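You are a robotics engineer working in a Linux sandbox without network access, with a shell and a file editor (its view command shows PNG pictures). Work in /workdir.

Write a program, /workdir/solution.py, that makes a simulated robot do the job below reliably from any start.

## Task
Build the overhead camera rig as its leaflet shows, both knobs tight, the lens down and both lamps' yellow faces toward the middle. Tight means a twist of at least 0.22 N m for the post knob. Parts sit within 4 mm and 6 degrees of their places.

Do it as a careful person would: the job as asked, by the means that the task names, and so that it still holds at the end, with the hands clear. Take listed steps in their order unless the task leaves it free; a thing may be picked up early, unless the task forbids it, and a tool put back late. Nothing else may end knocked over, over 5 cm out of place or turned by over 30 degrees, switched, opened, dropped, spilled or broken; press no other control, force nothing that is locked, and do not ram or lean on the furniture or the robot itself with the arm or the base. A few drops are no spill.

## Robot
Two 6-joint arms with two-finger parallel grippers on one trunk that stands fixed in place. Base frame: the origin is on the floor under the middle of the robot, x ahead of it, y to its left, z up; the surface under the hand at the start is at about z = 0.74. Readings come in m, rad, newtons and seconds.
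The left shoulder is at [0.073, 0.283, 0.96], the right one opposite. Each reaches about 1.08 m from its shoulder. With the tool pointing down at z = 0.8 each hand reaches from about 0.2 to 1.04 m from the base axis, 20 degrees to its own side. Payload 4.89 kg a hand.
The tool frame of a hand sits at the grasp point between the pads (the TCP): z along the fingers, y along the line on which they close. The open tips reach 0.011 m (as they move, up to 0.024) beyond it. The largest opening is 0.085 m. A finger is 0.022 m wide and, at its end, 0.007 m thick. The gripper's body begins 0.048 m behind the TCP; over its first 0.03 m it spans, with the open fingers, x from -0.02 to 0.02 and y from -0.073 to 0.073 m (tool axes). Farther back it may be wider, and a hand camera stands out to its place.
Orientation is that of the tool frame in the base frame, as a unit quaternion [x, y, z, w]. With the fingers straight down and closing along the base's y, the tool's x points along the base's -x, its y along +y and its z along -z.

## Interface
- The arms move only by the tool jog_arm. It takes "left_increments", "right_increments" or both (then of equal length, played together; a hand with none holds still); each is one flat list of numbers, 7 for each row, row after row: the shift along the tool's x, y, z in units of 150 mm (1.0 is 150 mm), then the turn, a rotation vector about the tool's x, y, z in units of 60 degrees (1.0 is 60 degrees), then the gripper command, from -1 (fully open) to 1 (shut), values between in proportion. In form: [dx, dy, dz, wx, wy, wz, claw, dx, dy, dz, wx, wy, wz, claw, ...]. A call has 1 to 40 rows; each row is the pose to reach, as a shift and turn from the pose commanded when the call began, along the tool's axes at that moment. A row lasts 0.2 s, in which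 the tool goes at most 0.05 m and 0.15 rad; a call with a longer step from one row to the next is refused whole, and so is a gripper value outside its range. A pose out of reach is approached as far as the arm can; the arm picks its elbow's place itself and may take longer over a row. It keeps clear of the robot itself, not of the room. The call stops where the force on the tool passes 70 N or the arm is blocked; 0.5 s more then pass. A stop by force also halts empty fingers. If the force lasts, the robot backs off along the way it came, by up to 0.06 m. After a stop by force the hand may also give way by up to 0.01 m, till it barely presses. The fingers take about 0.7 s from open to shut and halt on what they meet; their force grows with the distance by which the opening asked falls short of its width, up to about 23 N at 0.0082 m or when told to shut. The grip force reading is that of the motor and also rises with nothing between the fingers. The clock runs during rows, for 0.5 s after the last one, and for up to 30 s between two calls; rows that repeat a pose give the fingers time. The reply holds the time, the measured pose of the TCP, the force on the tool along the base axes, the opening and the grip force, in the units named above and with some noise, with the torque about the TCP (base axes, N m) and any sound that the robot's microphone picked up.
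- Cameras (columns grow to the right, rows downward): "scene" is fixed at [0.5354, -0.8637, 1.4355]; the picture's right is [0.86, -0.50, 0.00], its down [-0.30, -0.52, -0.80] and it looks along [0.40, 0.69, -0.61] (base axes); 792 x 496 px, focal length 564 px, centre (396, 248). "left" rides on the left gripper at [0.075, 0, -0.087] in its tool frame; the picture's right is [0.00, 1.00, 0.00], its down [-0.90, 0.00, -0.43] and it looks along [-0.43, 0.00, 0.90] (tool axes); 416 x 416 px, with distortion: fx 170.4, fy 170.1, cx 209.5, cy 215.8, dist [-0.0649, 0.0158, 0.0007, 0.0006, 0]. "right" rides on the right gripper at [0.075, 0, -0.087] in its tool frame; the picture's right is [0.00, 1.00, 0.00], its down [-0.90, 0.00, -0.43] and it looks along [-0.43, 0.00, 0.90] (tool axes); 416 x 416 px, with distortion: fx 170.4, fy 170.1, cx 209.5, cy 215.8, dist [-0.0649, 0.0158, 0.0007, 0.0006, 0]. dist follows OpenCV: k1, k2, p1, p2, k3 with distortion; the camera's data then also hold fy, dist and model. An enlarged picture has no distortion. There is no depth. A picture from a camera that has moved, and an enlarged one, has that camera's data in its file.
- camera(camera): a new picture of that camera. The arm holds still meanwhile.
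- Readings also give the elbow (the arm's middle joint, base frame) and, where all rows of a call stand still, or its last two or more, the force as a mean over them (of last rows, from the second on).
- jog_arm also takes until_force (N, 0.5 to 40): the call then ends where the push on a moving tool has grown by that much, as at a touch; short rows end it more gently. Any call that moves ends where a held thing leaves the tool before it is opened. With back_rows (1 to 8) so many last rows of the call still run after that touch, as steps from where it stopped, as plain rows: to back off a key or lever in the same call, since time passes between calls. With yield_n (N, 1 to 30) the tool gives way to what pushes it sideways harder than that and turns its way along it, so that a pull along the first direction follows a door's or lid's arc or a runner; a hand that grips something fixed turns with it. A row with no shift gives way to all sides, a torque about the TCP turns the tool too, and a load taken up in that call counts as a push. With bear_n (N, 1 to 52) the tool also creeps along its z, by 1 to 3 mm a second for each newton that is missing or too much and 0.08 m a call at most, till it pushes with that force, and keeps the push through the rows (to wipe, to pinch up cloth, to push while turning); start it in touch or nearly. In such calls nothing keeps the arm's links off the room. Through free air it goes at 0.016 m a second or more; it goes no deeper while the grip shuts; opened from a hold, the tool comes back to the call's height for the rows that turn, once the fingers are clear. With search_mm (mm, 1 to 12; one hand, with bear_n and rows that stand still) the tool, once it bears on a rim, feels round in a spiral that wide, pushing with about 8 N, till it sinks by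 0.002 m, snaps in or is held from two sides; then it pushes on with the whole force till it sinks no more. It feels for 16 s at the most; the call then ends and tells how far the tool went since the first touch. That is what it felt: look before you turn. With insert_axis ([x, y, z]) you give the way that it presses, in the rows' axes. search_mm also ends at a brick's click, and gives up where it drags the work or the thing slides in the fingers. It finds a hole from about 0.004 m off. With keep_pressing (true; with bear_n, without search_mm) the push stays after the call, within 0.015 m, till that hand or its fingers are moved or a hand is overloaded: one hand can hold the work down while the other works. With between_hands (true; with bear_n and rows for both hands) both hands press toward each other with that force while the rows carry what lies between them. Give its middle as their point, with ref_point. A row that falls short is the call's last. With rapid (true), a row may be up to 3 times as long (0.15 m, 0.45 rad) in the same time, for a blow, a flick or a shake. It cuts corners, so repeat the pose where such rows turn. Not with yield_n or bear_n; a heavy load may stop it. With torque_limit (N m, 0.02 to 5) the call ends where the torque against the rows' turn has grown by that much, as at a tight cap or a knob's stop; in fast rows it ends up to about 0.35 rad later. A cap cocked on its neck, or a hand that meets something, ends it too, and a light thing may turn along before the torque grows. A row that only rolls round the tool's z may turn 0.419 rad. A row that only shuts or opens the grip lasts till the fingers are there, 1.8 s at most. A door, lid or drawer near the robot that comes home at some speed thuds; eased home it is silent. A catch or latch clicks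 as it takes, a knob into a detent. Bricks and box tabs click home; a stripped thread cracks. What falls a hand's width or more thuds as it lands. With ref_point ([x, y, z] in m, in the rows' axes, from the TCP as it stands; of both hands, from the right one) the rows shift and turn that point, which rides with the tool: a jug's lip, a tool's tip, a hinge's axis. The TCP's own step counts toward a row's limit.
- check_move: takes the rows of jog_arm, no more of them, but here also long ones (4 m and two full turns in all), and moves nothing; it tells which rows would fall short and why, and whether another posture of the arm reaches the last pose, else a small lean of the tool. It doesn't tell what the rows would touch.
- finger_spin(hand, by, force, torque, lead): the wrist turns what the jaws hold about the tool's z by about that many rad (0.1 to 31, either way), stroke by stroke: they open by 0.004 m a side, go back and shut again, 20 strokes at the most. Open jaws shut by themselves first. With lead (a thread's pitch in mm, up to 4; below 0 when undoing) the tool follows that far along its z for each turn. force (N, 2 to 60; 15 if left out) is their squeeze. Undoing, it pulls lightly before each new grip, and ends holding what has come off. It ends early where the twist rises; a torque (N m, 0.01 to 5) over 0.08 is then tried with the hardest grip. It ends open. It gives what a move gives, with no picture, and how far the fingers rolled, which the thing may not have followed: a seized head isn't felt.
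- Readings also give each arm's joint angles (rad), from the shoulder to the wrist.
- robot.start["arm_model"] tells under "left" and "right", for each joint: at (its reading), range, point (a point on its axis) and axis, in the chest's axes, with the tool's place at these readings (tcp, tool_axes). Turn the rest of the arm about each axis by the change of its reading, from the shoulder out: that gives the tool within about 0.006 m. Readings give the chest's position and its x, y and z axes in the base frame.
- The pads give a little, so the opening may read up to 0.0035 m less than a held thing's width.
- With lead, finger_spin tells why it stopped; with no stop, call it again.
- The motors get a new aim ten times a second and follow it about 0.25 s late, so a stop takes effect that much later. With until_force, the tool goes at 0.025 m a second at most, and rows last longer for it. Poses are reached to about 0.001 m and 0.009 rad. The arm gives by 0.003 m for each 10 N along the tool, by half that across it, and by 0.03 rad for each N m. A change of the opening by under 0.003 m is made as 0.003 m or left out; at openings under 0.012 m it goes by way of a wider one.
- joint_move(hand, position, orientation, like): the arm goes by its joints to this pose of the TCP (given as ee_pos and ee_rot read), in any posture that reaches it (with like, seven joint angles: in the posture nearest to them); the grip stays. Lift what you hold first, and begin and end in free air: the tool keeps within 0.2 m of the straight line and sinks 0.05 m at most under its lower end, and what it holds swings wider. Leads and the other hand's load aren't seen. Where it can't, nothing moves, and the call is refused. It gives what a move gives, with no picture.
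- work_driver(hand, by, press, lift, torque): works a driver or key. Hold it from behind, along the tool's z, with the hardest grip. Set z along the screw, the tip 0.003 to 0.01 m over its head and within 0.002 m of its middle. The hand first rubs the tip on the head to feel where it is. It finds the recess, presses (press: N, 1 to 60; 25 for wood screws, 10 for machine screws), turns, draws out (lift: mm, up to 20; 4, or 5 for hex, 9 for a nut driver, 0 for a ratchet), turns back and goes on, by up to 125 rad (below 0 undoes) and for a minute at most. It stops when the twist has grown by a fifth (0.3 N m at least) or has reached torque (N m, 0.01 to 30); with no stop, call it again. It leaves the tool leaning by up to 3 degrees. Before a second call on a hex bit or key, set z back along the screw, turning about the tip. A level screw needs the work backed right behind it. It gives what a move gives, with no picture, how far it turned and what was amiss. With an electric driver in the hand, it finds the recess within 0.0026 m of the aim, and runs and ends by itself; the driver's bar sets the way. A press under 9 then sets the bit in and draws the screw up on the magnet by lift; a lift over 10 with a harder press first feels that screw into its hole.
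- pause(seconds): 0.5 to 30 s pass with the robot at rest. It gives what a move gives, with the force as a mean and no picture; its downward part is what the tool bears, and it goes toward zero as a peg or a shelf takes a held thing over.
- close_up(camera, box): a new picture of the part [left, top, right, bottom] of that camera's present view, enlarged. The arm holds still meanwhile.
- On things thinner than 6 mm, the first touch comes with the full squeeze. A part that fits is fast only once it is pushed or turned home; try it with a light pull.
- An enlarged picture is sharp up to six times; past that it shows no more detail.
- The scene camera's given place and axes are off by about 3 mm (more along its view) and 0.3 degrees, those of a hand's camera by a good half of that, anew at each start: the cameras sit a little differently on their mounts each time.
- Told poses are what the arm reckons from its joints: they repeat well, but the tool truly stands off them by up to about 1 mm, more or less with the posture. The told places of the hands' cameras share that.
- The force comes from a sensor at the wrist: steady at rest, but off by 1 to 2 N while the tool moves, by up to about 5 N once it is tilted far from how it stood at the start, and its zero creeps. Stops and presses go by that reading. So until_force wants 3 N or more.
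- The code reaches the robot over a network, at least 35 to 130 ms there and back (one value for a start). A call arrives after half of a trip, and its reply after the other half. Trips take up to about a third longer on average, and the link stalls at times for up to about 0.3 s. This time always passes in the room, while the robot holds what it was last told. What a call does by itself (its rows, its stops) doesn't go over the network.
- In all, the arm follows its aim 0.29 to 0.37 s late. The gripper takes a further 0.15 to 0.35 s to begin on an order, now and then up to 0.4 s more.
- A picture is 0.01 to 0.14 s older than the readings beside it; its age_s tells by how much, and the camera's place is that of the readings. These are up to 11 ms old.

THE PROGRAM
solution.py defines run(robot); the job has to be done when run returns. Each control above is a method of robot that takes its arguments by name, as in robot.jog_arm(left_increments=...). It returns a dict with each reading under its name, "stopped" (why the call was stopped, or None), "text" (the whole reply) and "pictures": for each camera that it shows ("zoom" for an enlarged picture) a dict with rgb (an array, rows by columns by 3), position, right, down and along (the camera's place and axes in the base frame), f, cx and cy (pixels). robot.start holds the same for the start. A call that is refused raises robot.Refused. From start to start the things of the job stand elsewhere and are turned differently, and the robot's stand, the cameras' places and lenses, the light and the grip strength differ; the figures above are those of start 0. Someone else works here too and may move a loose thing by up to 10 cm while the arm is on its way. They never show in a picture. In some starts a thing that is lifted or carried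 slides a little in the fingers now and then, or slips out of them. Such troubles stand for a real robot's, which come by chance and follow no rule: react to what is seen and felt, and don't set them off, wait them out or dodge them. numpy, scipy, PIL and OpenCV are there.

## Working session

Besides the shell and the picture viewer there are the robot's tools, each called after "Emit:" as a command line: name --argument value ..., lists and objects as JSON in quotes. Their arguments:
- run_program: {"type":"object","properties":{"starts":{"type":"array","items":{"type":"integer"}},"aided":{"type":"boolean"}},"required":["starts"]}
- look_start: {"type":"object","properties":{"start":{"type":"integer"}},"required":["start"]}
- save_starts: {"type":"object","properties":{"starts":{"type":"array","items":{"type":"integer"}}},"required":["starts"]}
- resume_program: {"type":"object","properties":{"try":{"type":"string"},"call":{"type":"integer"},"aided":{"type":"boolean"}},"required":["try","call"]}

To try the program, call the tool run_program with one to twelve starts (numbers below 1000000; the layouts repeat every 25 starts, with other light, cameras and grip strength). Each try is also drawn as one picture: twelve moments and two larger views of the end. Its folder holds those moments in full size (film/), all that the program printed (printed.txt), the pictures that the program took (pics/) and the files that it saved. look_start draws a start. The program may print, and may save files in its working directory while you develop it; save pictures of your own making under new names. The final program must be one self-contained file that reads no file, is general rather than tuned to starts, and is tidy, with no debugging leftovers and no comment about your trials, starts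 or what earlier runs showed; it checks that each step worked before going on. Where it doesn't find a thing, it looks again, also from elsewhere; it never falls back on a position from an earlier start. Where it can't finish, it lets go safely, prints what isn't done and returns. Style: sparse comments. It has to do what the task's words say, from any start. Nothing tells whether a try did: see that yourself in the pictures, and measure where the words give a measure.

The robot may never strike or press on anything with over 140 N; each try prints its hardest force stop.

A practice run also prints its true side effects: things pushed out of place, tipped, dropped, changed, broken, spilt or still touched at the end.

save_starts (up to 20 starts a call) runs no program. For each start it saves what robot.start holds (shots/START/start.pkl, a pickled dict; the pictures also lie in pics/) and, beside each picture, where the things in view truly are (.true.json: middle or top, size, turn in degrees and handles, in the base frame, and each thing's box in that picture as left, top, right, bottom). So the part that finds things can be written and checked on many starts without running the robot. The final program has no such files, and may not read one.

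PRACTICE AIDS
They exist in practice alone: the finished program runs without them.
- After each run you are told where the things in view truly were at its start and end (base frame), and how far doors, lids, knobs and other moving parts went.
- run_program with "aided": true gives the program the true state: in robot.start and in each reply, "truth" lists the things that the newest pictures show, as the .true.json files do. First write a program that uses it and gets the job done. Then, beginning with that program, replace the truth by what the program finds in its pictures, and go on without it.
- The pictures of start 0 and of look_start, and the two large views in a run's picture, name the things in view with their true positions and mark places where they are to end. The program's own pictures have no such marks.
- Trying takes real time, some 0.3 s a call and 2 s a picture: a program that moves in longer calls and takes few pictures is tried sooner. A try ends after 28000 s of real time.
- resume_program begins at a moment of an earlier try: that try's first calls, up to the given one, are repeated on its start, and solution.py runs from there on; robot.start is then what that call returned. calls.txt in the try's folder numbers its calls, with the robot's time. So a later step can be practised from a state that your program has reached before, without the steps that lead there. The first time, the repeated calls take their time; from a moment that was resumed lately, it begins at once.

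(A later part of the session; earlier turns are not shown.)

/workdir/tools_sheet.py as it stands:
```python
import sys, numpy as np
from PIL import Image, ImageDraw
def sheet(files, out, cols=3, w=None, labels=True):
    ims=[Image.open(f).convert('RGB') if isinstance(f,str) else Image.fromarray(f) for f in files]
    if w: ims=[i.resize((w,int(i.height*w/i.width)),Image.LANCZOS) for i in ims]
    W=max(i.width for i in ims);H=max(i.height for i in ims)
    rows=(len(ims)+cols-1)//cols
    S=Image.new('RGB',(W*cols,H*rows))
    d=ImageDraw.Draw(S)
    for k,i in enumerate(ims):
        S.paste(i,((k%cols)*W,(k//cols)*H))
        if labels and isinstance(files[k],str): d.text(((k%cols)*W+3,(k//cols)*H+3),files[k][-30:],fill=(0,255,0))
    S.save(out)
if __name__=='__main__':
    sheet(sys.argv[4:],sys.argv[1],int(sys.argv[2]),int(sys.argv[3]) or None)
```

```bash
cd /workdir && cat src/45_detect.py src/50_arm.py
```

```text
# ---------------------------------------------------------------- finding parts by colour and outline

COLOURS = ("wood", "red", "yellow", "blue", "pale", "grey", "dark")
CELL = 4 * MM
LEVELS = np.array([4, 10, 17, 25, 35, 48, 63, 76]) * MM
AREA = np.array([[0.54, -0.76], [1.34, 0.68]])
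EASIEST_FIRST = ("base", "bar", "camera", "dish", "cradle", "knob", "windscreen", "hood", "post", "lamp", "microphone")


def tones(view):
    light = np.log(view.smooth(0.8) + 8)
    return np.dstack([light[..., 0] - light[..., 1], light[..., 1] - light[..., 2], light[..., 1]])


def wood_tone(views):
    """The commonest warm hue in the pictures, with its usual brightness."""
    pixels = np.vstack([tones(view)[::4, ::4].reshape(-1, 3) for view in views])
    pixels = pixels[(pixels[:, 0] + pixels[:, 1] > 0.38) & (pixels[:, 2] > 3.8)]
    for spread in (0.2, 0.1, 0.05):
        pixels = pixels[norm(pixels[:, :2] - np.median(pixels[:, :2], axis=0)) < spread]
    return np.median(pixels, axis=0)


def colours(view):
    if "colours" not in view.cache:
        red, yellow, light = np.moveaxis(tones(view) - view.wood, 2, 0)
        wood = (np.abs(red) < 0.08) & (np.abs(yellow) < 0.11) & (light > -0.9) & (light < 0.45)
        tests = [wood, red > 0.35, yellow > 0.3, red < -0.38, light > -0.05, light > -0.62]
        view.cache["colours"] = np.select(tests, range(len(tests)), len(tests)).astype(np.uint8)
    return view.cache["colours"]


def painted(labels, paint):
    return np.array([name in paint for name in COLOURS])[labels]


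def gather(view, image, points):
    """Which points lie in the picture, and the image's values there."""
    uv = np.round(view.project(points)).astype(int)
    inside = np.flatnonzero(view.inside(uv, 0))
    return inside, image[uv[inside, 1], uv[inside, 0]]


class Volume:
    """For cells just above the table: what each picture shows there."""

    def __init__(self, views, table):
        self.axes = [np.arange(low, high, CELL) for low, high in AREA.T]
        cells = np.stack(np.meshgrid(*self.axes, TABLE + LEVELS, indexing="ij"), axis=-1)
        self.on_table = table.covers(cells[:, :, 0], 5 * MM)
        self.size = cells.shape[:3]
        self.views = views
        self.pixels = [gather(view, np.arange(view.size.prod(), dtype=np.int32).reshape(view.size[::-1]),
                              cells.reshape(-1, 3)) for view in views]
        self.share = None

    def count(self, known):
        """The share of the pictures that show each colour in a cell, where no known part is in the way."""
        votes = np.zeros((len(COLOURS) + 1, np.prod(self.size)), np.float32)
        for view, (inside, pixel) in zip(self.views, self.pixels):
            labels = np.where(view.mask(view.blinds + [part.body for part in known], 2), len(COLOURS), colours(view))
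            votes[labels.ravel()[pixel], inside] += 1
        seen = votes[:-1].sum(0)
        self.share = (votes[:-1] / np.maximum(seen, 1.5)).reshape(-1, *self.size)
        self.share[0][seen.reshape(self.size) == 0] = 0.2

    def mean(self, cube, probes, yaw, spots):
        offset = np.round(apply(flat(0, 0, 0, yaw), probes)[:, :2] / CELL).astype(int)
        i, j = (np.clip(spots[:, None, k] + offset[:, k], 0, self.size[k] - 1) for k in (0, 1))
        return cube[i, j, np.searchsorted(LEVELS, probes[:, 2] - 1e-6)].mean(1)

    def propose(self, kind, rest, most):
        """Poses at which the part's colours fill its body and the table shows round it."""
        T = kind.resting(rest)
        reach = np.abs(apply(T, kind.shape.corners)[:, :2]).max(0) + 14 * MM
        probes = np.stack(np.meshgrid(*[np.arange(-r, r, 2 * MM) for r in reach], LEVELS, indexing="ij"), axis=-1)
        local = apply(inverse(T), probes)
        gap = kind.shape.distance(local)
        under = np.minimum.accumulate(gap[..., ::-1], axis=2)[..., ::-1]
        shuffled = np.random.default_rng(0).permutation
        outer = shuffled(probes[(under > 7 * MM) & (under < 12 * MM)])[:60]
        zones = [(sum(self.share[COLOURS.index(name)] for name in paint),
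                  shuffled(probes[(gap < -1.5 * MM) & (local[..., 2] > low * MM) & (local[..., 2] < high * MM)])[:60])
                 for paint, low, high in kind.zones or [(kind.paint, 0, 200)]]
        free = np.minimum(self.share[0] * 2.5, 1)
        near = ndimage.maximum_filter(zones[0][0].max(2), 13) > 0.5
        spots = np.argwhere(near & self.on_table)
        whole = 2 * np.pi if kind.zones else np.pi
        yaws = [0.0] if kind.turns > 4 and abs(T[2, 2]) > 0.9 else np.arange(0, whole, 9 * MM / norm(reach))
        best, turn = np.zeros((2, *self.size[:2]))
        for yaw in yaws:
            at = spots[self.mean(zones[0][0], zones[0][1][:8], yaw, spots) > 0.35]
            filled = np.prod([self.mean(*zone, yaw, at) for zone in zones], axis=0) ** (2 / len(zones))
            score = filled * self.mean(free, outer, yaw, at)
            better = score > best[tuple(at.T)]
            best[tuple(at[better].T)], turn[tuple(at[better].T)] = score[better], yaw
        tops = np.argwhere((best == ndimage.maximum_filter(best, 9)) & (best > max(0.05, 0.3 * best.max())))
        tops = tops[np.argsort(-best[tuple(tops.T)])[:most]]
        return [flat(self.axes[0][i], self.axes[1][j], TABLE, turn[i, j]) @ T for i, j in tops]


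def views_of(kind, T, views, most=6):
    """The pictures that show the most of a part."""
    points = apply(T, kind.shape.balls[:, :3])
    shown = [np.mean(view.inside(view.project(points), 6) & ~view.hidden(points))
             / norm(points.mean(0) - view.eye) for view in views]
    return [views[k] for k in np.argsort(shown)[::-1][:most] if shown[k] > 0.25 * max(shown)]


def colour_match(kind, T, views, others=()):
    """How well the part's paint fills its outline and ends there, and how well its marks show (-1 to 1)."""
    fill, rim, marks = np.zeros(2), np.zeros(2), np.zeros(2)
    for view in views:
        labels = colours(view)
        paint = painted(labels, kind.paint)
        shown = ~view.mask([*view.blinds, *others], 1)
        grow = max(1, round(1.5 * MM * view.f[0] / norm(apply(T, kind.middle) - view.eye)))
        body = [(kind.shape, T)]
        inner, outer = view.mask(body) & shown, view.mask(body, 4 * grow) & ~view.mask(body, grow) & shown
        fill += np.sum(paint[inner] + 0.5 * (~paint[inner] & (labels[inner] > 0))), inner.sum()
        rim += np.sum((labels[outer] == 0) + 0.6 * (~paint[outer] & (labels[outer] > 0))), outer.sum()
        for colour, points in kind.marks:
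            points = points[~kind.shape.hides(apply(inverse(T), view.eye), points, 0.0)]
            points = apply(T, points)
            label = gather(view, labels, points[~view.hidden(points, others)])[1]
            marks += np.sum(np.where(label == COLOURS.index(colour), 1, -1)), len(label)
    return fill[0] / (fill[1] + 1), rim[0] / (rim[1] + 1), marks[0] / (marks[1] + 6)


def fit_resting(kind, T, views, others=(), span=6 * MM, flips=True):
    """Fits a part that lies on a level, either way round where that makes a difference; the better one first."""
    extent = T[:3, :3] * (kind.shape.bounds[1] - kind.middle)
    long = extent[:2, np.argmax(norm(extent[:2].T))]
    frame = flat(*apply(T, kind.middle), np.arctan2(long[1], long[0]))
    spun = kind.turns == ROUND and abs(T[2, 2]) > 0.9
    turn = 0 if spun else np.pi / 5 if kind.turns == 5 else min(1.5 * span / norm(long), 0.5)
    sigmas = [0.02, 0.02, 0.7 * MM, 1e-4, 1e-4, 1e-4 if spun else 0.5]
    starts = [T]
    if flips and (kind.turns == 1 or abs(T[2, 2]) < 0.9):
        starts.append(frame @ flat(0, 0, 0, np.pi) @ inverse(frame) @ T)
    found = []
    for start in starts:
        slim = kind.name in ("post", "bar")
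        fit = fit_edges(kind.shape, start, views, frame, [0 if slim else span, span, 0, 0, 0, turn], sigmas, others)
        if slim:
            along = fit.T @ inverse(start) @ frame
            fit = fit_edges(kind.shape, fit.T, views, along, [span + 25 * MM, 0, 0, 0, 0, 0], sigmas, others)
        fill, rim, marks = colour_match(kind, fit.T, views, others)
        found.append(Part(kind, fit.T, fit.score * (fit.count > 20) * fill * rim * (1 + 0.3 * marks)))
    return sorted(found, key=lambda part: -part.score)


def overlap(a, b):
    return any(other.kind.shape.distance(apply(inverse(other.T) @ one.T, one.kind.shape.balls[:, :3])).min() < -2 * MM
               for one, other in ((a, b), (b, a)))


def detect(views, table, wanted, known, toppled=False):
    """The best matches for a list of kinds, clear of the known parts and of each other."""
    volume = Volume(views, table)
    taken, missing = [], list(wanted)
    for least in (0.4, 0.22):
        for kind in [KINDS[name] for name in EASIEST_FIRST if KINDS[name] in missing]:
            volume.count(known + taken)
            others = [part.body for part in known + taken]
            guesses = []
            for rest in kind.rests if toppled else kind.rests[:1]:
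                for T in volume.propose(kind, rest, 8):
                    best = views_of(kind, T, views)
                    guesses.append((np.prod(colour_match(kind, T, best, others)[:2]), T, best))
            found = []
            for match, T, best in sorted(guesses, key=lambda guess: -guess[0])[:8]:
                sure = [part for part in found if part.score > 0.45]
                if match < 0.25 or (len(sure) >= missing.count(kind) and not toppled):
                    break
                if toppled or not any(overlap(Part(kind, T), other) for other in sure):
                    found.append(fit_resting(kind, T, best, others)[0])
            for part in sorted(found, key=lambda part: -part.score):
                if kind in missing and part.score > least and not any(overlap(part, other) for other in known + taken):
                    taken.append(part)
                    missing.remove(kind)
    return taken


class Table:
    """The top's outline, and how far each place lies from the things on it that are no parts of the rig."""
    STEP = 10 * MM

    def __init__(self):
        axes = [np.arange(low, high, self.STEP) for low, high in AREA.T] + [TABLE + np.arange(0.005, 0.34, self.STEP)]
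        self.cells = np.stack(np.meshgrid(*axes, indexing="ij"), axis=-1)
        self.gaps = np.ones(self.cells.shape[:3])
        self.front, self.back = AREA[:, 0]
        self.sides = None

    def map_outline(self, views):
        floor = self.cells[:, :, 0].reshape(-1, 3) * [1, 1, 0] + Z * TABLE
        wood, seen = np.zeros((2, len(floor)))
        for view in views:
            inside, label = gather(view, np.where(view.mask(view.blinds, 2), -1, colours(view).astype(int)), floor)
            wood[inside] += label == 0
            seen[inside] += label >= 0
        top = ndimage.binary_opening((wood > 0.7 * seen).reshape(self.cells.shape[:2]), np.ones((4, 4)))
        corners = floor[top.ravel(), :2]
        self.sides = ConvexHull(corners).equations
        self.front, self.back = np.percentile(corners[:, 0], [0.5, 99.5]) + [-self.STEP, self.STEP]

    def covers(self, points, margin=0.0):
        return (points[..., :2] @ self.sides[:, :2].T + self.sides[:, 2]).max(-1) < self.STEP / 2 - margin

    def map_clutter(self, views, parts):
        points = self.cells.reshape(-1, 3)
        wood, other = np.zeros((2, len(points)))
        for view in views:
            masked = view.mask(view.blinds + [part.body for part in parts], 4)
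            inside, label = gather(view, np.where(masked, -1, colours(view).astype(int)), points)
            wood[inside] += label == 0
            other[inside] += label > 0
        wood, other = wood.reshape(self.gaps.shape), other.reshape(self.gaps.shape)
        foot = (other[..., 0] >= 2) & (wood[..., 0] < 0.25 * other[..., 0]) & self.covers(self.cells[:, :, 0], self.STEP)
        foot = ndimage.binary_opening(foot, np.ones((2, 2)))
        solid = np.logical_and.accumulate(wood < 0.25 * other + 0.1, axis=2) & foot[..., None]
        solid[..., :4] |= ndimage.binary_dilation(foot)[..., None]
        if solid.any():
            self.gaps = (ndimage.distance_transform_edt(~solid) - 0.7) * self.STEP

    def clutter(self, points):
        index = (points - self.cells[0, 0, 0]) / self.STEP
        return ndimage.map_coordinates(self.gaps, np.moveaxis(index, -1, 0), order=1, mode="nearest")

    def distance(self, points):
        """To the top, which may be thick, to the wall behind it and to the clutter."""
        ahead, above = self.front - points[..., 0], points[..., 2] - TABLE
        top = np.hypot(np.maximum(ahead, 0), np.maximum(above, 0)) + np.minimum(np.maximum(ahead, above), 0)
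        return np.minimum(np.minimum(top, self.back - points[..., 0]), self.clutter(points))


# ---------------------------------------------------------------- driving an arm

class Trouble(Exception):
    """Something did not go as planned; a new look and a new try may mend it."""


def between(A, B, shares):
    shares = np.asarray(shares, float)[:, None]
    out = np.repeat(A[None], len(shares), axis=0)
    out[:, :3, :3] = A[:3, :3] @ rot(shares * rotvec(A[:3, :3].T @ B[:3, :3]))
    out[:, :3, 3] += shares * (B[:3, 3] - A[:3, 3])
    return out


def line(A, B, step):
    turn = norm(rotvec(A[:3, :3].T @ B[:3, :3]))
    count = int(max(norm(B[:3, 3] - A[:3, 3]) / step, turn / min(0.13, step * 8))) + 1
    return list(between(A, B, np.arange(1, count + 1) / count))


class Link:
    """The robot's controls, with its newest readings."""

    def __init__(self, robot):
        self.robot = robot
        self.readings = robot.start

    def call(self, control, **arguments):
        try:
            reply = getattr(self.robot, control)(**arguments)
        except self.robot.Refused as refusal:
            raise Trouble(f"{control} was refused: {refusal}") from None
        if "t" in reply:
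            self.readings = reply
        return reply

    def play(self, paths, **options):
        """Takes each arm through its tool poses and tells why it stopped early, if it did."""
        origins = {arm: arm.T for arm in paths}
        for first in range(0, len(next(iter(paths.values()))), 40):
            rows = {}
            for arm, path in paths.items():
                part = np.array(path[first:first + 40])
                steps = untwist(inverse(origins[arm]) @ part) / np.repeat([0.15, np.pi / 3], 3)
                rows[arm.name + "_increments"] = np.c_[steps, np.full(len(part), arm.claw)].ravel().tolist()
                origins[arm] = part[-1]
            stopped = self.call("jog_arm", **rows, **options)["stopped"]
            if stopped:
                return stopped
        return None


class Arm:
    def __init__(self, link, name):
        self.link, self.name = link, name
        self.side = 1 if name == "left" else -1
        self.lens = View(link.readings["pictures"][name], name)
        self.mount = self.told_mount = inverse(self.T) @ self.lens.told
        self.wood = None
        self.claw = -1.0
        self.load = None
        self.held = None

    def reading(self, what):
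        return np.array(self.link.readings[f"{self.name}_{what}"], float)

    @property
    def T(self):
        return pose(Rotation.from_quat(self.reading("ee_rot")).as_matrix(), self.reading("ee_pos"))

    @property
    def joints(self):
        return solve_joints(self.side, self.T)[0]

    @property
    def width(self):
        return float(self.reading("grip_width"))

    @property
    def force(self):
        return self.reading("ft_force")

    @property
    def balls(self):
        """Balls in the tool's frame that cover the gripper and its load."""
        balls = hand_balls(round(self.width / MM))
        if self.load is None:
            return balls
        own = self.load.kind.shape.balls
        return np.vstack([balls, np.c_[apply(self.held, own[:, :3]), own[:, 3]]])

    def play(self, path, **options):
        return self.link.play({self: path}, **options)

    def glide(self, T, step=0.015, hold=2, **options):
        return self.play(line(self.T, T, step) + [T] * hold, **options)

    def jaws(self, width):
        self.claw = float(np.clip(1 - 2 * width / OPEN, -1, 1))
        self.play([self.T])
        self.play([self.T] * 2)

    def settle(self, goal, point=(0, 0, 0)):
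        """Trims the pose, in the steps that the arm can make, so that a point of the tool's frame comes right."""
        for _ in range(4):
            error = inverse(self.T) @ goal
            turn = rotvec(error[:3, :3])
            turn[np.abs(turn) < 0.0048] = 0
            shift = apply(error, point) - rot(turn) @ point
            shift[np.abs(shift) < 0.65 * MM] = 0
            if not (turn.any() or shift.any()):
                return
            self.glide(self.T @ pose(rot(turn), shift), step=0.008)

    def picture(self, box):
        reply = self.link.call("close_up", camera=self.name, box=[int(v) for v in box])
        view = View(reply["pictures"]["zoom"], self.name)
        view.tool = view.told @ inverse(self.told_mount)
        view.T = view.tool @ self.mount
        view.blinds = [(hand_shape(round(self.width / MM)), view.tool)]
        view.wood = self.wood
        return view

    def look(self, points, margin=10):
        """An enlarged picture of those of the points that the camera sees."""
        self.lens.T = self.T @ self.mount
        uv = self.lens.project(points)
        uv = uv[self.lens.inside(uv) & ((points - self.lens.eye) @ self.lens.T[:3, 2] > 0.02)]
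        if not len(uv):
            raise Trouble("the place is out of the camera's view")
        size = np.clip(np.ptp(uv, axis=0).max() + 2 * margin, 72, self.lens.size.min() - 4)
        corner = np.clip((uv.min(0) + uv.max(0) - size) / 2, 2, self.lens.size - 2 - size)
        return self.picture([*corner, *(corner + size)])

    def calibrate(self):
        """Finds where the camera truly sits, from how it sees the open pads."""
        self.link.call("pause", seconds=0.6)
        pads = pad_edges(round(self.width / MM, 1))
        view = self.look(apply(self.T, pads.points), margin=16)
        view.T, view.blinds = view.told, []
        fit = fit_edges(pads, self.T, [view], self.T, [7 * MM] * 3 + [0] * 3, [4 * MM] * 3 + [0.001] * 3)
        if fit.score > 0.45:
            self.told_mount = inverse(self.T) @ view.told
            self.mount = inverse(fit.T) @ view.told
        return fit.score > 0.45
```

```bash
cd /workdir && cat src/55_plan.py src/60_layout.py
```

```text
# ---------------------------------------------------------------- free ways and grips

FAR = 0.06
BACK = 0.045
SLACKS = (0.024, 0.014, 0.008)


def arm_balls(side, q, balls):
    T, links = forward(side, q)
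    return np.concatenate([apply(T, balls[:, :3]), links], axis=-2), np.r_[balls[:, 3], LINK_RADII]


def gap_to_parts(centres, radii, parts):
    points = centres.reshape(-1, 3)
    room = np.broadcast_to(radii + FAR, centres.shape[:-1]).flatten()
    for part in parts:
        shape = part.kind.shape
        near = np.flatnonzero(norm(points - part.middle) < room + norm(shape.bounds[1] - part.kind.middle))
        room[near] = np.minimum(room[near], shape.distance(apply(inverse(part.T), points[near])))
    return (room.reshape(centres.shape[:-1]) - radii).min(-1)


def gap_to_table(centres, radii, table):
    return (table.distance(centres) - radii).min(-1)


def gap_to_balls(centres, radii, others, other_radii):
    large, other_large = radii > 0.013, other_radii > 0.013
    apart = norm(centres[..., large, None, :] - others[..., None, other_large, :])
    return (apart - radii[large, None] - other_radii[other_large]).min((-1, -2))


class Router:
    """A way through free air, in straight stretches of the joints."""

    def __init__(self, arm, goal, table, parts, other):
        self.side, self.balls, self.table, self.parts = arm.side, arm.balls, table, parts
        self.other = arm_balls(other.side, other.joints, other.balls)
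        self.ceiling = TABLE + (0.095 if arm.load is None else 0.0)
        self.tools = np.array([arm.T, goal])
        self.ends = solve_joints(self.side, self.tools)[0]
        self.end_gaps = self.gaps(self.ends)

    def gaps(self, q):
        centres, radii = arm_balls(self.side, q, self.balls)
        return np.stack([gap_to_parts(centres, radii, self.parts), gap_to_table(centres, radii, self.table),
                         gap_to_balls(centres, radii, *self.other) - 0.02,
                         (centres[..., 2] - radii).min(-1) - self.ceiling + 0.02], axis=-1)

    def clear(self, q, margin):
        away = norm(forward(self.side, q)[0][:, None, :3, 3] - self.tools[:, :3, 3])
        needed = (self.end_gaps - 1.5 * MM + away[..., None] * [0.15, 0.15, 0.15, 0.4]).min(1)
        return np.all(self.gaps(q) >= np.minimum(needed, margin), axis=-1)

    def stretch(self, a, b, step):
        centres = arm_balls(self.side, np.linspace(a, b, 5), self.balls)[0]
        return np.linspace(a, b, int(norm(np.diff(centres, axis=0)).max(1).sum() / step) + 2)

    def stations(self):
        tools = []
        for share, turn in itertools.product((0, 0.5, 1), repeat=2):
            T = forward(self.side, self.ends[0] + turn * (self.ends[1] - self.ends[0]))[0]
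            T[:3, 3] = self.tools[0, :3, 3] + share * (self.tools[1, :3, 3] - self.tools[0, :3, 3])
            inward = unit((shoulder(self.side) - T[:3, 3]) * [1, 1, 0])
            tools += [shifted(T, Z * rise + inward * back)
                      for rise in (0.0, 0.03, 0.07, 0.12, 0.19, 0.27) for back in (0, 0.06, 0.14, 0.24)]
        tools = np.array(tools)
        chance = np.random.default_rng(0)
        tools = np.concatenate([tools, shifted(tools, chance.normal(0, 0.06, (len(tools), 3)))])
        q, spare = solve_joints(self.side, tools)
        return q[(spare > 0) & (tools[:, 0, 3] > 0.36)]

    def corners(self, margin):
        stations = self.stations()
        nodes = np.vstack([self.ends, stations[self.clear(stations, margin)]])
        places = np.c_[forward(self.side, nodes)[0][:, :3, 3], 0.1 * nodes[:, 3:]]
        lengths = norm(places[:, None] - places) + 0.05
        checked = set()
        for _ in range(400):
            before = dijkstra(lengths, indices=1, return_predecessors=True)[1]
            if before[0] < 0:
                break
            way = [0]
            while way[-1] != 1:
                way.append(before[way[-1]])
            for i, j in zip(way, way[1:]):
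                if (i, j) not in checked and not self.clear(self.stretch(nodes[i], nodes[j], 0.012), margin).all():
                    lengths[i, j] = lengths[j, i] = 0
                    break
                checked.add((i, j))
            else:
                return nodes[way]
        return None

    def rows(self):
        """Tool poses for the way, closer together where it is narrow."""
        corners = next((way for way in map(self.corners, (0.025, 0.01)) if way is not None), None)
        if corners is None:
            raise Trouble("there is no free way")
        rows = []
        for a, b in zip(corners, corners[1:]):
            q = self.stretch(a, b, 0.003)
            tools = forward(self.side, q)[0]
            moves = untwist(inverse(tools[:-1]) @ tools[1:])
            room = ndimage.minimum_filter1d(self.gaps(q)[1:, :3].min(1), 11)
            pace = np.clip(0.008 + 0.6 * room, 0.008, 0.042)
            time = np.cumsum(np.maximum(norm(moves[:, :3]) / pace, norm(moves[:, 3:]) / (pace * 3)) + 1e-9)
            at = np.interp(np.linspace(0, time[-1], int(time[-1]) + 2)[1:], np.r_[0, time], np.linspace(0, 1, len(q)))
            rows += [*forward(self.side, a + at[:, None] * (b - a))[0], tools[-1], tools[-1]]
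        return rows


@dataclass
class Grips:
    poses: np.ndarray
    widths: np.ndarray
    costs: np.ndarray


def make_grips(shape, pinches):
    found = []
    for pinch in pinches:
        axis = np.array(pinch.axis, float)
        down = unit(axis * axis[2] - Z)
        balls = hand_balls(round(pinch.width))
        body = balls[balls[:, 3] > 0.01]
        for flip, angle, reach in itertools.product((1, -1), range(0, 360, 10), pinch.reaches):
            z = rot(axis * angle * DEG) @ down
            G = pose(np.stack([np.cross(flip * axis, z), flip * axis, z], axis=1),
                     np.array(pinch.point) * MM - z * (tip(pinch.width * MM) - reach * MM))
            if (shape.distance(apply(G, body[:, :3])) - body[:, 3]).min() > 2 * MM:
                found.append((G, pinch.width * MM, pinch.cost + 0.03 * (pinch.reaches[0] - reach)))
    return Grips(*map(np.array, zip(*found)))


@lru_cache
def grips_of(kind):
    return make_grips(kind.shape, kind.pinches)


def backed(T, by=BACK):
    return shifted(T, -by * T[..., :3, 2])


@dataclass
class Access:
    """For each grip on a part at some place: the cost of having the tool there, its pose and its opening."""
    costs: np.ndarray
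    tools: np.ndarray
    openings: np.ndarray


def tool_access(side, tools, widths, rise, table, parts, supports=()):
    """Costs and openings for tool poses that are come to along the fingers and left upward, or the reverse."""
    stops = np.stack([tools, backed(tools, BACK / 2), backed(tools), shifted(tools, Z * rise / 2), shifted(tools, Z * rise)], 1)
    q, spare = solve_joints(side, stops)
    costs, openings = np.full(len(tools), np.inf), np.zeros(len(tools))
    others = [part for part in parts if part not in supports]
    possible = (spare.min(1) > 0) & (tools[:, 2, 2] < 0.1) & (np.ptp(q[..., 5], axis=1) < 1)
    for width in np.unique(widths):
        chosen = np.flatnonzero(possible & (widths == width))
        shut = arm_balls(side, q[chosen], hand_balls(round(width / MM)))
        low = np.minimum(gap_to_table(*shut, table), gap_to_parts(*shut, supports)).min(1, initial=1)
        body = (shut[0][..., shut[1] > 0.01, :], shut[1][shut[1] > 0.01])
        narrow = np.minimum(gap_to_parts(*shut, others), gap_to_table(*body, table) - 4 * MM).min(1, initial=1)
        keep = (low > 1.4 * MM) & (narrow > 2.5 * MM)
        chosen, narrow = chosen[keep], narrow[keep]
        for slack in SLACKS:
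            opening = min(OPEN, width + slack)
            wide = arm_balls(side, q[chosen, :3], hand_balls(round(opening / MM)))
            low = np.minimum(gap_to_table(*wide, table), gap_to_parts(*wide, supports)).min(1, initial=1)
            room = np.minimum(narrow, gap_to_parts(*wide, others).min(1, initial=1))
            cost = 80 * (np.maximum(0.012 - room, 0) + 0.4 * (SLACKS[0] - slack)) ** 1.2
            cost = np.where((room > 2.5 * MM) & (low > 1.4 * MM), cost, np.inf)
            better = cost < costs[chosen]
            costs[chosen[better]], openings[chosen[better]] = cost[better], opening
    lean = np.arccos(np.clip(-tools[:, 2, 2], -1, 1))
    strain = 15 * np.maximum(0.02 - spare.min(1), 0) + 0.04 * np.abs(q[:, 0, 5]) + 0.3 * q[:, 0, 4] ** 2
    return costs + 0.5 * lean ** 2 + strain, openings


def access(side, kind, T, rise, table, parts, supports=(), allowed=None):
    grips = grips_of(kind)
    chosen = np.arange(len(grips.costs)) if allowed is None else np.flatnonzero(allowed)
    tools = T @ kind.symmetries[:, None] @ grips.poses[chosen]
    costs, openings = (values.reshape(tools.shape[:2]) for values in tool_access(
        side, tools.reshape(-1, 4, 4), np.tile(grips.widths[chosen], kind.turns), rise, table, parts, supports))
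    best = costs.argmin(0), np.arange(len(chosen))
    out = Access(np.full(len(grips.costs), np.inf), np.zeros_like(grips.poses), np.zeros(len(grips.costs)))
    out.costs[chosen], out.tools[chosen], out.openings[chosen] = costs[best], tools[best], openings[best]
    return out


@dataclass
class Carry:
    """One arm takes a part with the tool at one pose and lets go of it at another."""
    cost: float
    side: int
    width: float
    take: np.ndarray
    take_opening: float
    put: np.ndarray
    put_opening: float


def best_carry(side, kind, take, put):
    grips = grips_of(kind)
    costs = grips.costs + take.costs + put.costs
    k = costs.argmin()
    return Carry(costs[k], side, grips.widths[k], take.tools[k], take.openings[k], put.tools[k], put.openings[k])


# ---------------------------------------------------------------- the leaflet, and where things are to go

LIFT = 0.03
HOVER = 0.014


@dataclass(eq=False)
class Seat:
    kind: Kind
    on: "Seat"
    T: np.ndarray
    part: Part = None

    def nominal(self, base):
        return base if self.on is None else self.on.nominal(base) @ self.T

    @property
    def rise(self):
        return self.kind.depth * MM + HOVER


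def leaflet():
    """The seats in the order of the steps. On the base, x points to the right and y to the back."""
    def seat(name, on, x, y, z, yaw=0):
        seats.append(Seat(KINDS[name], on, flat(x * MM, y * MM, z * MM, yaw * DEG)))
        return seats[-1]

    seats = []
    base = seat("base", None, 0, 0, 0)
    seat("dish", base, 0, 20, 12)
    lamps = [seat("lamp", base, side * 105, -35, 12, -side * 90) for side in (-1, 1)]
    for lamp in lamps:
        seat("hood", lamp, 0, 0, 52)
    posts = [seat("post", base, side * 150, 20, 12) for side in (-1, 1)]
    bar = seat("bar", base, 0, 20, 182)
    for post in posts:
        seat("knob", post, 0, 0, 180)
    seat("camera", seat("cradle", bar, 0, 0, 10), 0, 0, -14)
    seat("windscreen", seat("microphone", bar, 100, 0, 10), 0, 0, 28)
    return seats


SOCKETS = np.array([[-150, 20, 28], [150, 20, 28]]) * MM
SIDES = (1, -1)


def shoulder_distance(points):
    return np.min([norm((points - shoulder(side))[..., :2]) for side in SIDES], axis=0)


def is_upright(tools):
    return tools[..., 2, 2] < -0.999


class Layout:
    """What stands where, and plans that follow from that."""

    def __init__(self):
        self.table = Table()
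        self.parts = []
        self.seats = leaflet()

    @property
    def base(self):
        return self.seats[0].part

    @property
    def rig(self):
        return [seat.part for seat in self.seats if seat.part]

    @property
    def loose(self):
        return [part for part in self.parts if part not in self.rig]

    @property
    def missing(self):
        return [kind for kind in KINDS.values() for _ in range(kind.count - sum(p.kind is kind for p in self.parts))]

    def besides(self, part):
        return [other for other in self.parts if other is not part]

    def move(self, part, T):
        """Gives a part a new pose, and with it all that is mounted on it."""
        for seat in self.seats:
            if seat.part and seat.on and seat.on.part is part:
                self.move(seat.part, T @ inverse(part.T) @ seat.part.T)
        part.T = T

    def at_step(self, seat, base, part):
        """The rig and the other loose parts as they will stand when it is this seat's turn."""
        earlier = self.seats[:self.seats.index(seat)]
        gone = [kind for kind in KINDS.values() if all(s in earlier for s in self.seats if s.kind is kind)]
        rig = [Part(s.kind, s.nominal(base)) for s in earlier]
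        return rig, [other for other in self.loose if other is not part and other.kind not in gone]

    def takes(self, part, T, parts, allowed=None):
        return {side: access(side, part.kind, T, LIFT, self.table, parts,
                             allowed=None if allowed is None else np.isfinite(allowed[side].costs)) for side in SIDES}

    def puts(self, seat, base, rig, loose):
        supports = [part for part in rig if part.kind is seat.on.kind]
        allowed = is_upright(grips_of(seat.kind).poses) if seat.kind.name == "knob" else None
        return {side: access(side, seat.kind, seat.nominal(base), seat.rise, self.table, rig + loose, supports, allowed)
                for side in SIDES}

    @staticmethod
    def carry(kind, takes, puts):
        return min((best_carry(side, kind, takes[side], puts[side]) for side in SIDES), key=lambda carry: carry.cost)

    def direct(self, part, seat, base):
        rig, loose = self.at_step(seat, base, part)
        puts = self.puts(seat, base, rig, loose)
        return self.carry(part.kind, self.takes(part, part.T, rig + loose, puts), puts)

    def free_places(self, part, goal, parts):
        """Poses on the table with room round them, the handiest first."""
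        kind = part.kind
        spots = np.array(list(itertools.product(np.arange(0.63, 1.0, 0.015), np.arange(-0.62, 0.5, 0.02))))
        yaws = [0.0] if kind.turns > 4 else np.arange(0, 2 * np.pi / min(kind.turns, 2 - (kind.name == "post")), np.pi / 6)
        turned = twist(np.outer(yaws, [0, 0, 0, 0, 0, 1])) @ kind.resting(kind.rests[0])
        places = shifted(np.tile(turned, (len(spots), 1, 1)), np.repeat(np.c_[spots, np.full(len(spots), TABLE)], len(yaws), 0))
        balls = kind.shape.balls[::1 + len(kind.shape.balls) // 50]
        centres = apply(places, np.vstack([balls[:, :3], kind.shape.corners[:4]]))
        radii = np.r_[balls[:, 3], np.zeros(4)]
        middles = apply(places, kind.middle[None])[:, 0]
        keep = self.table.covers(centres, 8 * MM).all(1) & (shoulder_distance(middles) < 0.9)
        places, centres, middles = places[keep], centres[keep], middles[keep]
        room = np.minimum(gap_to_parts(centres, radii, parts), self.table.clutter(centres).min(1) - 0.02)
        costs = 25 * np.maximum(0.05 - room, 0) + 0.7 * norm(middles - part.middle) + 0.7 * norm(middles - goal[:3, 3])
        costs += 5 * np.maximum(0.67 - middles[:, 0], 0) + 5 * np.maximum(shoulder_distance(middles) - 0.8, 0)
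        costs[room < 0.014] = np.inf
        while len(costs) and np.isfinite(costs.min()):
            k = costs.argmin()
            yield costs[k], places[k]
            alike = np.sum(places[:, :3, :3] * places[k, :3, :3], axis=(1, 2)) > 2.9
            costs[(norm(middles - middles[k]) < 0.05) & alike] = np.inf
            costs += 0.15 * alike + 0.15 * (norm(middles - middles[k]) < 0.05)

    def staging(self, part, seat, base, keep_out=()):
        """The cheapest way to set a part down where it is not in the way and can later go to its seat."""
        rig, loose = self.at_step(seat, base, part)
        now = self.besides(part)
        takes, puts = self.takes(part, part.T, now), self.puts(seat, base, rig, loose)
        best = np.inf, None, None
        places = self.free_places(part, seat.nominal(base), [*now, *keep_out, *rig[:1]])
        for tried, (cost, place) in enumerate(itertools.islice(places, 60)):
            if best[0] < 1 + 0.15 * tried:
                break
            first = self.carry(part.kind, takes, self.takes(part, place, now, takes))
            if cost + first.cost < best[0]:
                cost += first.cost + self.carry(part.kind, self.takes(part, place, rig + loose, puts), puts).cost
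                best = min(best, (cost, first, place), key=lambda option: option[0])
        return best

    def base_way(self):
        """Poses through which to slide the base so that its knobs come within reach, and what lies in that way."""
        start = pulled = self.base.T
        along = start[:3, 0] * -np.sign(start[0, 0])
        while shoulder_distance(apply(pulled, SOCKETS)).max() > 0.985 and abs(along[0]) > 0.5:
            pulled = shifted(pulled, 0.02 * along)
        yaws = [turn + tilt * DEG for turn in (np.pi / 2, -np.pi / 2) for tilt in (-6, 0, 6)
                if abs(wrap(turn - yaw_of(start))) < 2.1]
        goals = np.array([start] + [flat(x, y, start[2, 3], yaw) for x in np.arange(0.74, 0.88, 0.01)
                                    for y in np.arange(-0.16, 0.13, 0.01) for yaw in yaws])
        knobs = apply(goals, SOCKETS)
        goals = goals[(shoulder_distance(knobs).max(1) < 0.857) & (shoulder_distance(knobs.mean(1)) < 0.88)]
        outline = np.c_[rectangle(170, 70, 6) * MM]
        options = []
        for goal in goals:
            way = np.concatenate([between(start, pulled, np.linspace(0, 1, 4)), between(pulled, goal, np.linspace(0, 1, 9))])
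            corners = apply(way, outline)
            if self.table.covers(corners, 5 * MM).all() and self.table.clutter(corners).min() > 0.012:
                travel = norm(corners[-1] - corners[0]).max()
                gaps = [self.gap_to_way(part, way) for part in self.loose] if travel > MM else []
                blockers = [part for part, gap in zip(self.loose, gaps) if gap < 0.014]
                tight = sum(30 * (0.03 - gap) for gap in gaps if 0.014 <= gap < 0.03)
                options.append((len(blockers) + 4 * travel + tight, pulled, goal, way, blockers))
        if not options:
            raise Trouble("the base cannot be brought within reach")
        return min(options, key=lambda option: option[0])[1:]

    def gap_to_way(self, part, way):
        balls = part.kind.shape.balls
        local = np.abs(apply(inverse(way), apply(part.T, balls[:, :3]))[..., :2])
        gaps = (norm(np.maximum(local - [0.17, 0.07], 0)) - balls[:, 3]).min(1)
        return min(gaps[-1] - (6 * MM if part.kind.name == "bar" else 0), gaps.min() + 6 * MM)

    def socket_grips(self, side, socket, way):
        """Tool poses along the way, and what each grip costs up to each of its poses."""
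        grips = make_grips(self.base.kind.shape, [Pinch(SOCKETS[socket] / MM, axis, 31, (9, 5)) for axis in (X, Y)])
        tools = way[:, None] @ grips.poses
        costs, openings = (values.reshape(tools.shape[:2]) for values in tool_access(
            side, tools.reshape(-1, 4, 4), np.tile(grips.widths, len(way)), 0.0, self.table, self.loose))
        roll = solve_joints(side, tools)[0][..., 5]
        costs[1:][np.abs(np.diff(roll, axis=0)) > 1] = np.inf
        return tools, np.maximum.accumulate(costs + grips.costs, axis=0), openings

    def drag(self, goal, hands):
        """For the longest stretch toward the goal that one hold allows: each side's tool poses and openings."""
        way = between(self.base.T, goal, np.linspace(0, 1, 7))
        grips = {key: self.socket_grips(*key, way) for key in itertools.product(SIDES, (0, 1))}
        teams = [((1, 0), (-1, 1)), ((1, 1), (-1, 0))] if hands == 2 else [(key,) for key in grips]
        for last in range(len(way) - 1, 0, -1):
            options = []
            for team in teams:
                for choice in itertools.product(*[np.argsort(grips[key][1][last])[:8] for key in team]):
                    cost = sum(grips[key][1][last, k] for key, k in zip(team, choice))
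                    options.append((cost, {key[0]: (grips[key][0][:last + 1, k], grips[key][2][:last + 1, k])
                                           for key, k in zip(team, choice)}))
            for cost, holds in sorted(options, key=lambda option: option[0]):
                if not np.isfinite(cost):
                    break
                bodies = [arm_balls(side, solve_joints(side, np.concatenate([tools, backed(tools)]))[0], hand_balls(60))
                          for side, (tools, _) in holds.items()]
                if hands == 1 or gap_to_balls(*bodies[0], *bodies[1]).min() > 0.03:
                    return way[:last + 1], holds
        raise Trouble("the base cannot be taken by its sockets")
```

```bash
cd /workdir && cat src/70_job.py dev_tail.py dev_common.py build.sh
```

```text
# ---------------------------------------------------------------- the job

SURVEY_SPOTS = {1: ((0.56, 0.42), (0.79, 0.42), (0.77, 0.12), (0.56, 0.12)),
                -1: ((0.56, -0.48), (0.79, -0.48), (0.77, -0.18), (0.56, -0.18))}
TILES = ((4, 10, 212, 218), (204, 10, 412, 218), (4, 130, 212, 338), (204, 130, 412, 338))


def nearest_alike(kind, T, reference):
    copies = T @ kind.symmetries
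    return copies[np.sum(copies[:, :3, :3] * reference[:3, :3], axis=(1, 2)).argmax()]


def apart(kind, A, B):
    """How far two poses of a part differ, in place and in angle."""
    A = nearest_alike(kind, A, B)
    angle = angle_between(A[:3, 2], B[:3, 2]) if kind.turns > 4 else norm(rotvec(A[:3, :3].T @ B[:3, :3]))
    return norm(apply(A, kind.middle) - apply(B, kind.middle)), angle


class Job:
    def __init__(self, robot):
        self.link = Link(robot)
        self.arms = {arm.side: arm for arm in (Arm(self.link, name) for name in HANDS)}
        self.layout = Layout()

    # -------- moving

    def go(self, arm, T, alone=True):
        other = self.arms[-arm.side]
        if alone:
            self.park(other)
        stopped = arm.play(Router(arm, T, self.layout.table, self.layout.besides(arm.load), other).rows())
        if stopped or norm(arm.T[:3, 3] - T[:3, 3]) > 0.01:
            raise Trouble(f"the {arm.name} arm did not arrive ({stopped})")

    def park(self, arm):
        T = pose(DOWN, (0.44, arm.side * 0.6, 1.06))
        if norm(arm.T[:3, 3] - T[:3, 3]) > 0.02:
            self.go(arm, T, alone=False)

    # -------- looking

    def pictures_of_table(self, arm):
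        views = []
        R = rot(-15 * DEG * Y) @ DOWN
        for x, y in SURVEY_SPOTS[arm.side]:
            self.go(arm, pose(R, np.array([x, y, 1.15]) - R @ arm.mount[:3, 3]))
            if arm.mount is arm.told_mount:
                arm.calibrate()
            views += [arm.picture(box) for box in TILES]
        if arm.wood is None:
            arm.wood = wood_tone(views)
        for view in views:
            view.wood = arm.wood
        return views

    def survey(self):
        layout = self.layout
        views = [view for arm in self.arms.values() for view in self.pictures_of_table(arm)]
        layout.table.map_outline(views)
        layout.parts += detect(views, layout.table, layout.missing, layout.parts)
        layout.table.map_clutter(views, layout.parts)
        note("found", len(layout.parts))

    def bodies_besides(self, *parts):
        return [part.body for part in self.layout.parts if part not in parts]

    def look_at(self, arm, part, margin=12 * MM):
        low, high = part.kind.shape.bounds
        corners = np.array(list(itertools.product(*np.linspace(low - margin, high + margin, 5).T)))
        return arm.look(apply(part.T, corners), margin=2)

    def refit(self, arm, part):
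        """Measures a loose part anew from close by; tells whether it lay as thought."""
        view = self.look_at(arm, part)
        seen = fit_resting(part.kind, part.T, [view], self.bodies_besides(part), span=8 * MM, flips=False)[0]
        T = nearest_alike(part.kind, seen.T, part.T)
        note("refit", part.kind.name, round(seen.score, 2), untwist(inverse(flat(*part.middle)) @ T @ inverse(part.T) @ flat(*part.middle)) * 1000)
        if seen.score < 0.2:
            raise Trouble(f"the {part.kind.name} is not where it was")
        shift, turn = apart(part.kind, T, part.T)
        self.layout.move(part, T)
        return shift < 7 * MM and turn < 8 * DEG

    def fit_load(self, arm):
        part = arm.load
        part.T = arm.T @ arm.held
        view = self.look_at(arm, part, 6 * MM)
        frame = view.tool @ flat(0, 0, tip(arm.width) - 8 * MM)
        loose = part.kind.name in ("dish", "knob")
        fit = fit_edges(part.kind.shape, view.tool @ arm.held, [view], frame, [4 * MM, 0, 5 * MM, 0, 5 * DEG, 0],
                        [2 * MM, MM if loose else 0.5 * MM, 1.5 * MM, 0.05 if loose else 0.008, 0.04, 0.05 if loose else 0.008])
        note("  load", round(fit.score, 2), fit.count, untwist(inverse(frame) @ fit.T @ inverse(view.tool @ arm.held) @ frame) * 1000, fit.sigma * 1000)
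        arm.held = inverse(view.tool) @ fit.T
        part.T = arm.T @ arm.held

    def fit_fixed(self, arm, part, around, radius=0.06):
        """Measures a part of the rig anew, as this arm sees it from where it is."""
        shape = part.kind.shape
        points = apply(part.T, shape.balls[:, :3])
        points = points[norm(points - around) < radius]
        view = arm.look(np.vstack([points + d * 0.018 for d in (X, Y, Z, -X, -Y, -Z)]), margin=4)
        frame = pose(None, around)
        fit = fit_edges(shape, part.T, [view], frame, [3 * MM, 3 * MM, 0, 0, 0, 0],
                        [2 * MM, 2 * MM, 0.7 * MM, 1e-4, 1e-4, 0.01], self.bodies_besides(part))
        note("  fixed", part.kind.name, round(fit.score, 2), fit.count, (untwist(inverse(frame) @ fit.T @ inverse(part.T) @ frame) * 1000)[[0, 1, 2, 5]], fit.sigma[[0, 1, 2, 5]] * 1000)
        if fit.score > 0.25:
            self.layout.move(part, fit.T)

    # -------- handling

    def close_in(self, arm, goal):
        start = backed(goal, 0.028)
        arm.glide(start)
        arm.settle(start)
        if arm.glide(shifted(arm.T, goal[:3, 3] - arm.T[:3, 3]), step=0.005, until_force=6):
            arm.glide(backed(goal))
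            raise Trouble("the fingers met something")

    def take(self, arm, part, carry):
        grip = inverse(part.T) @ carry.take
        arm.jaws(carry.take_opening)
        self.go(arm, backed(carry.take))
        if not self.refit(arm, part):
            raise Trouble(f"the {part.kind.name} has moved")
        self.close_in(arm, part.T @ grip)
        before = arm.T
        arm.jaws(0)
        note("  grip", arm.name, arm.width, carry.width, untwist(inverse(part.T @ grip) @ before) * 1000, arm.force)
        arm.load, arm.held = part, inverse(arm.T) @ part.T
        arm.held[1, 3] = inverse(grip)[1, 3]
        arm.glide(shifted(arm.T, Z * LIFT), step=0.008)
        note("  lifted", arm.width, arm.force)
        self.fit_load(arm)

    def let_go(self, arm, opening):
        arm.load.T = arm.T @ arm.held
        arm.jaws(opening)
        arm.load = None
        arm.glide(backed(arm.T), step=0.01)

    def lower(self, arm, by, force):
        return arm.glide(shifted(arm.T, -Z * by), step=0.004, hold=0, until_force=force)

    def stage(self, part, carry, place):
        arm = self.arms[carry.side]
        self.take(arm, part, carry)
        place = nearest_alike(part.kind, place, carry.put @ arm.held)
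        self.go(arm, shifted(place, Z * LIFT) @ inverse(arm.held))
        self.fit_load(arm)
        arm.glide(shifted(place, Z * 8 * MM) @ inverse(arm.held))
        self.lower(arm, 10 * MM, 4)
        note("  set down", (arm.T @ arm.held)[2, 3] - place[2, 3], arm.force)
        self.let_go(arm, carry.put_opening)
        part.T = place
        self.refit(arm, part)

    def drag(self, goal, hands):
        layout = self.layout
        for _ in range(5):
            shift, turn = apart(layout.base.kind, layout.base.T, goal)
            if shift < 5 * MM and turn < 1.5 * DEG:
                return
            way, holds = layout.drag(goal, hands)
            grips = {self.arms[side]: inverse(way[0]) @ tools[0] for side, (tools, _) in holds.items()}
            for arm in self.arms.values():
                if arm not in grips or hands == 2:
                    self.park(arm)
            for arm, grip in grips.items():
                arm.jaws(holds[arm.side][1].min())
                self.go(arm, backed(layout.base.T @ grip), alone=False)
                self.fit_fixed(arm, layout.base, (layout.base.T @ grip)[:3, 3], 0.12)
                self.close_in(arm, layout.base.T @ grip)
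                arm.jaws(0)
                note("  socket", arm.name, arm.width, arm.force)
            start = layout.base.T
            count = int(max(norm(apply(way[-1], SOCKETS) - apply(start, SOCKETS))) / 0.006) + 1
            poses = between(start, way[-1], np.minimum(np.arange(1, count + 3) / count, 1))
            stopped = self.link.play({arm: list(poses @ inverse(start) @ arm.T) for arm in grips})
            note("  dragged", stopped, [arm.force for arm in grips])
            layout.move(layout.base, way[-1])
            for arm in grips:
                arm.jaws(holds[arm.side][1].min())
            for arm in grips:
                arm.glide(backed(arm.T), step=0.01)
                self.refit(arm, layout.base)
        raise Trouble("the base does not come to its place")

    def place_base(self):
        layout = self.layout
        layout.seats[0].part = next(part for part in layout.parts if part.kind.name == "base")
        pulled, goal, way, blockers = layout.base_way()
        for part in blockers:
            seat = [seat for seat in layout.seats if seat.kind is part.kind][-1]
            cost, carry, place = layout.staging(part, seat, goal, [Part(layout.base.kind, T) for T in way[::2]])
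            note("BLOCKER", part.kind.name, cost)
            self.stage(part, carry, place)
        self.drag(pulled, 1)
        self.drag(goal, 2)

    def mount(self, seat, part, carry):
        arm = self.arms[carry.side]
        self.take(arm, part, carry)
        turn = inverse(seat.nominal(self.layout.base.T))
        turn = inverse(turn) @ np.eye(4)
        turn = nearest_alike(part.kind, np.eye(4), inverse(seat.on.part.T @ seat.T) @ carry.put @ arm.held)

        def home():
            return seat.on.part.T @ seat.T @ turn

        def tool(height):
            return shifted(home(), Z * height) @ inverse(arm.held)

        self.go(arm, tool(seat.rise))
        self.fit_load(arm)
        self.fit_fixed(arm, seat.on.part, home()[:3, 3], 0.1)
        entry = tool(part.kind.depth * MM + 4 * MM)
        arm.glide(entry, step=0.008)
        arm.settle(entry, arm.held[:3, 3])
        self.insert(arm, seat, home())
        self.let_go(arm, carry.put_opening)
        seat.part, part.T = part, home()
        self.verify(arm, seat)

    def verify(self, arm, seat):
        part = seat.part
        self.fit_fixed(arm, seat.on.part, part.T[:3, 3], 0.1)
        view = self.look_at(arm, part)
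        frame = pose(None, part.T[:3, 3])
        fit = fit_edges(part.kind.shape, part.T, [view], frame, [0, 0, 8 * MM, 0, 0, 0],
                        [MM, MM, 5 * MM, 0.02, 0.02, 0.03], self.bodies_besides(part))
        note("  VERIFY", part.kind.name, round(fit.score, 2), fit.count, untwist(inverse(frame) @ fit.T @ inverse(part.T) @ frame) * 1000, fit.sigma * 1000)

    def insert(self, arm, seat, home):
        def height():
            return (arm.T @ arm.held)[2, 3] - home[2, 3]
        zero = arm.force
        profile = []
        for _ in range(30):
            arm.glide(shifted(arm.T, -Z * 2.3 * MM), hold=3)
            push = arm.force - zero
            profile.append(f"{height() * 1000:.1f}:{push[2]:.0f}/{norm(push[:2]):.0f}")
            if abs(push[2]) > (8 if seat.kind.name in ("knob", "dish") else 22) or height() < -8 * MM:
                break
        note("  insert", " ".join(profile))
        if seat.kind.name == "knob":
            for _ in range(4):
                reply = self.link.call("finger_spin", hand=arm.name, by=31, force=15, torque=0.3, lead=1.25)
                note("  spin", round(height() * 1000, 1), reply["stopped"], reply["text"][:400])
                if reply["stopped"] or height() < 1 * MM:
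                    break

    def assemble(self):
        layout = self.layout
        for seat in layout.seats[1:]:
            if seat.part:
                continue
            carry, part = min(((layout.direct(part, seat, layout.base.T), part) for part in layout.loose
                               if part.kind is seat.kind), key=lambda option: option[0].cost)
            if carry.cost > 2:
                cost, first, place = layout.staging(part, seat, layout.base.T)
                note("STAGE", part.kind.name, cost)
                self.stage(part, first, place)
                carry = layout.direct(part, seat, layout.base.T)
            note("MOUNT", part.kind.name, round(carry.cost, 2), carry.side, "lean", [round(np.arccos(-T[2, 2]) / DEG) for T in (carry.take, carry.put)], "t", self.link.readings["t"])
            self.mount(seat, part, carry)


def run(robot):
    job = Job(robot)
    try:
        job.survey()
        job.place_base()
        job.assemble()
    except Trouble as trouble:
        print("Not done:", trouble)


# dev only
import pickle, sys, time
np.set_printoptions(precision=1, suppress=True, linewidth=200)
LOG = []
CALLS = [0]
def note(*a):
    print(f"[{CALLS[0]}]", *[round(x, 4) if isinstance(x, float) else x for x in a])
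_call = Link.call
def _logged(self, control, **kw):
    r = _call(self, control, **kw)
    CALLS[0] += 1
    for key in r:
        if key not in self.robot.start and key != "truth": note("KEY", key, r[key])
    low = r["text"].lower()
    if any(w in low for w in ("sound", "click", "thud", "crack", "heard", "microphone")): note("TEXT", [l for l in r["text"].split("\n") if not l.startswith(("left_", "right_", "chest"))])
    if r["stopped"] and "until_force" not in kw: note("STOP", control, r["stopped"])
    return r
Link.call = _logged
_picture = Arm.picture
def _pic(self, box):
    v = _picture(self, box); v.number = CALLS[0]
    return v
Arm.picture = _pic
_fit = fit_edges
def _name(shape):
    return next((k.name for k in KINDS.values() if k.shape is shape), None)
def fit_edges(shape, T, views, frame, spans, sigmas, others=()):
    fit = _fit(shape, T, views, frame, spans, sigmas, others)
    if len(views) == 1 and _name(shape):
        v = views[0]
        LOG.append(dict(call=v.number, kind=_name(shape), prior=T, frame=frame, spans=spans, sigmas=sigmas, fit=fit.T, score=fit.score,
                        others=[(_name(s), U) for s, U in others], why=sys._getframe(1).f_code.co_name,
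                        view={k: x for k, x in v.__dict__.items() if k not in ("cache", "blinds")},
                        width=float(np.abs(v.blinds[0][0].solids[2].middle[1]) * 2000 - 14)))
    return fit
_run = run
def run(robot):
    try:
        _run(robot)
    finally:
        pickle.dump(LOG, open("fits.pkl", "wb"))
        note("cpu", time.process_time())
import pickle, numpy as np, glob, sys
np.set_printoptions(precision=2,suppress=True,linewidth=200)
from tools_sheet import sheet
from tools_truth import truth
for _f in sorted(glob.glob('/workdir/src/*.py')): exec(compile(open(_f).read(),_f,'exec'))
NAMES={'rig base':'base','cross bar':'bar','video lamp':'lamp','diffuser hood':'hood','square post':'post','camera cradle':'cradle','pocket camera':'camera','microphone':'microphone','microphone windscreen':'windscreen','prop dish':'dish','post knob':'knob'}
def draw(view,bodies,scale=2,im=None):
    if im is None: im=cv2.resize((255*(view.rgb/255.)**0.7).astype(np.uint8),None,fx=scale,fy=scale,interpolation=cv2.INTER_CUBIC)
    for k,(shape,T) in enumerate(bodies):
        P,t=visible_edges(shape,T,view,bodies[:k]+bodies[k+1:])
        if len(P)==0: continue
        uv,n=project_edges(view,T,P,t);o,w=match_edges(view,uv,n,1.0)
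        for (u,v),ww in zip((uv+.5)*scale-.5,w): cv2.circle(im,(int(round(u*8)),int(round(v*8))),6,(0,255,0) if ww>.4 else (255,0,255),-1,cv2.LINE_AA,3)
    return im
def load_survey(s,folder=None):
    L=pickle.load(open(folder or f'/workdir/runs/006_start{s}/log.pkl','rb'))
    V=[]
    for h in HANDS:
        p=[p for p in L if p['tag']=='fingers' and p['cam']==h][0];v=View(p,h);T=p['T'][h]
        f=fit_edges(pad_edges(85.3),T,[v],T,[.006]*3+[0]*3,[.004]*3+[.001]*3)
        mount=inverse(f.T)@v.told
        W=[View(p,h,p['T'][h]@mount,[(hand_shape(85),p['T'][h])]) for p in L if p['tag']=='survey' and p['cam']==h]
        w=wood_tone(W)
        for v in W: v.wood=w
        V+=W
    return V
def load_scene(s):
    parts,td=pickle.load(open(f'/workdir/scenes/scene{s}.pkl','rb'));table=Table();table.__dict__.update(td)
    return table,[Part(KINDS[n],T) for n,T in parts]
#!/bin/bash
# ./build.sh -> dev build with logging; ./build.sh final -> clean build
cd /workdir
if [ "$1" = final ]; then cat src/*.py | python3 tools_strip.py > solution.py; else cat src/*.py dev_tail.py $1 > solution.py; fi
python3 -m py_compile solution.py && wc -l solution.py
```

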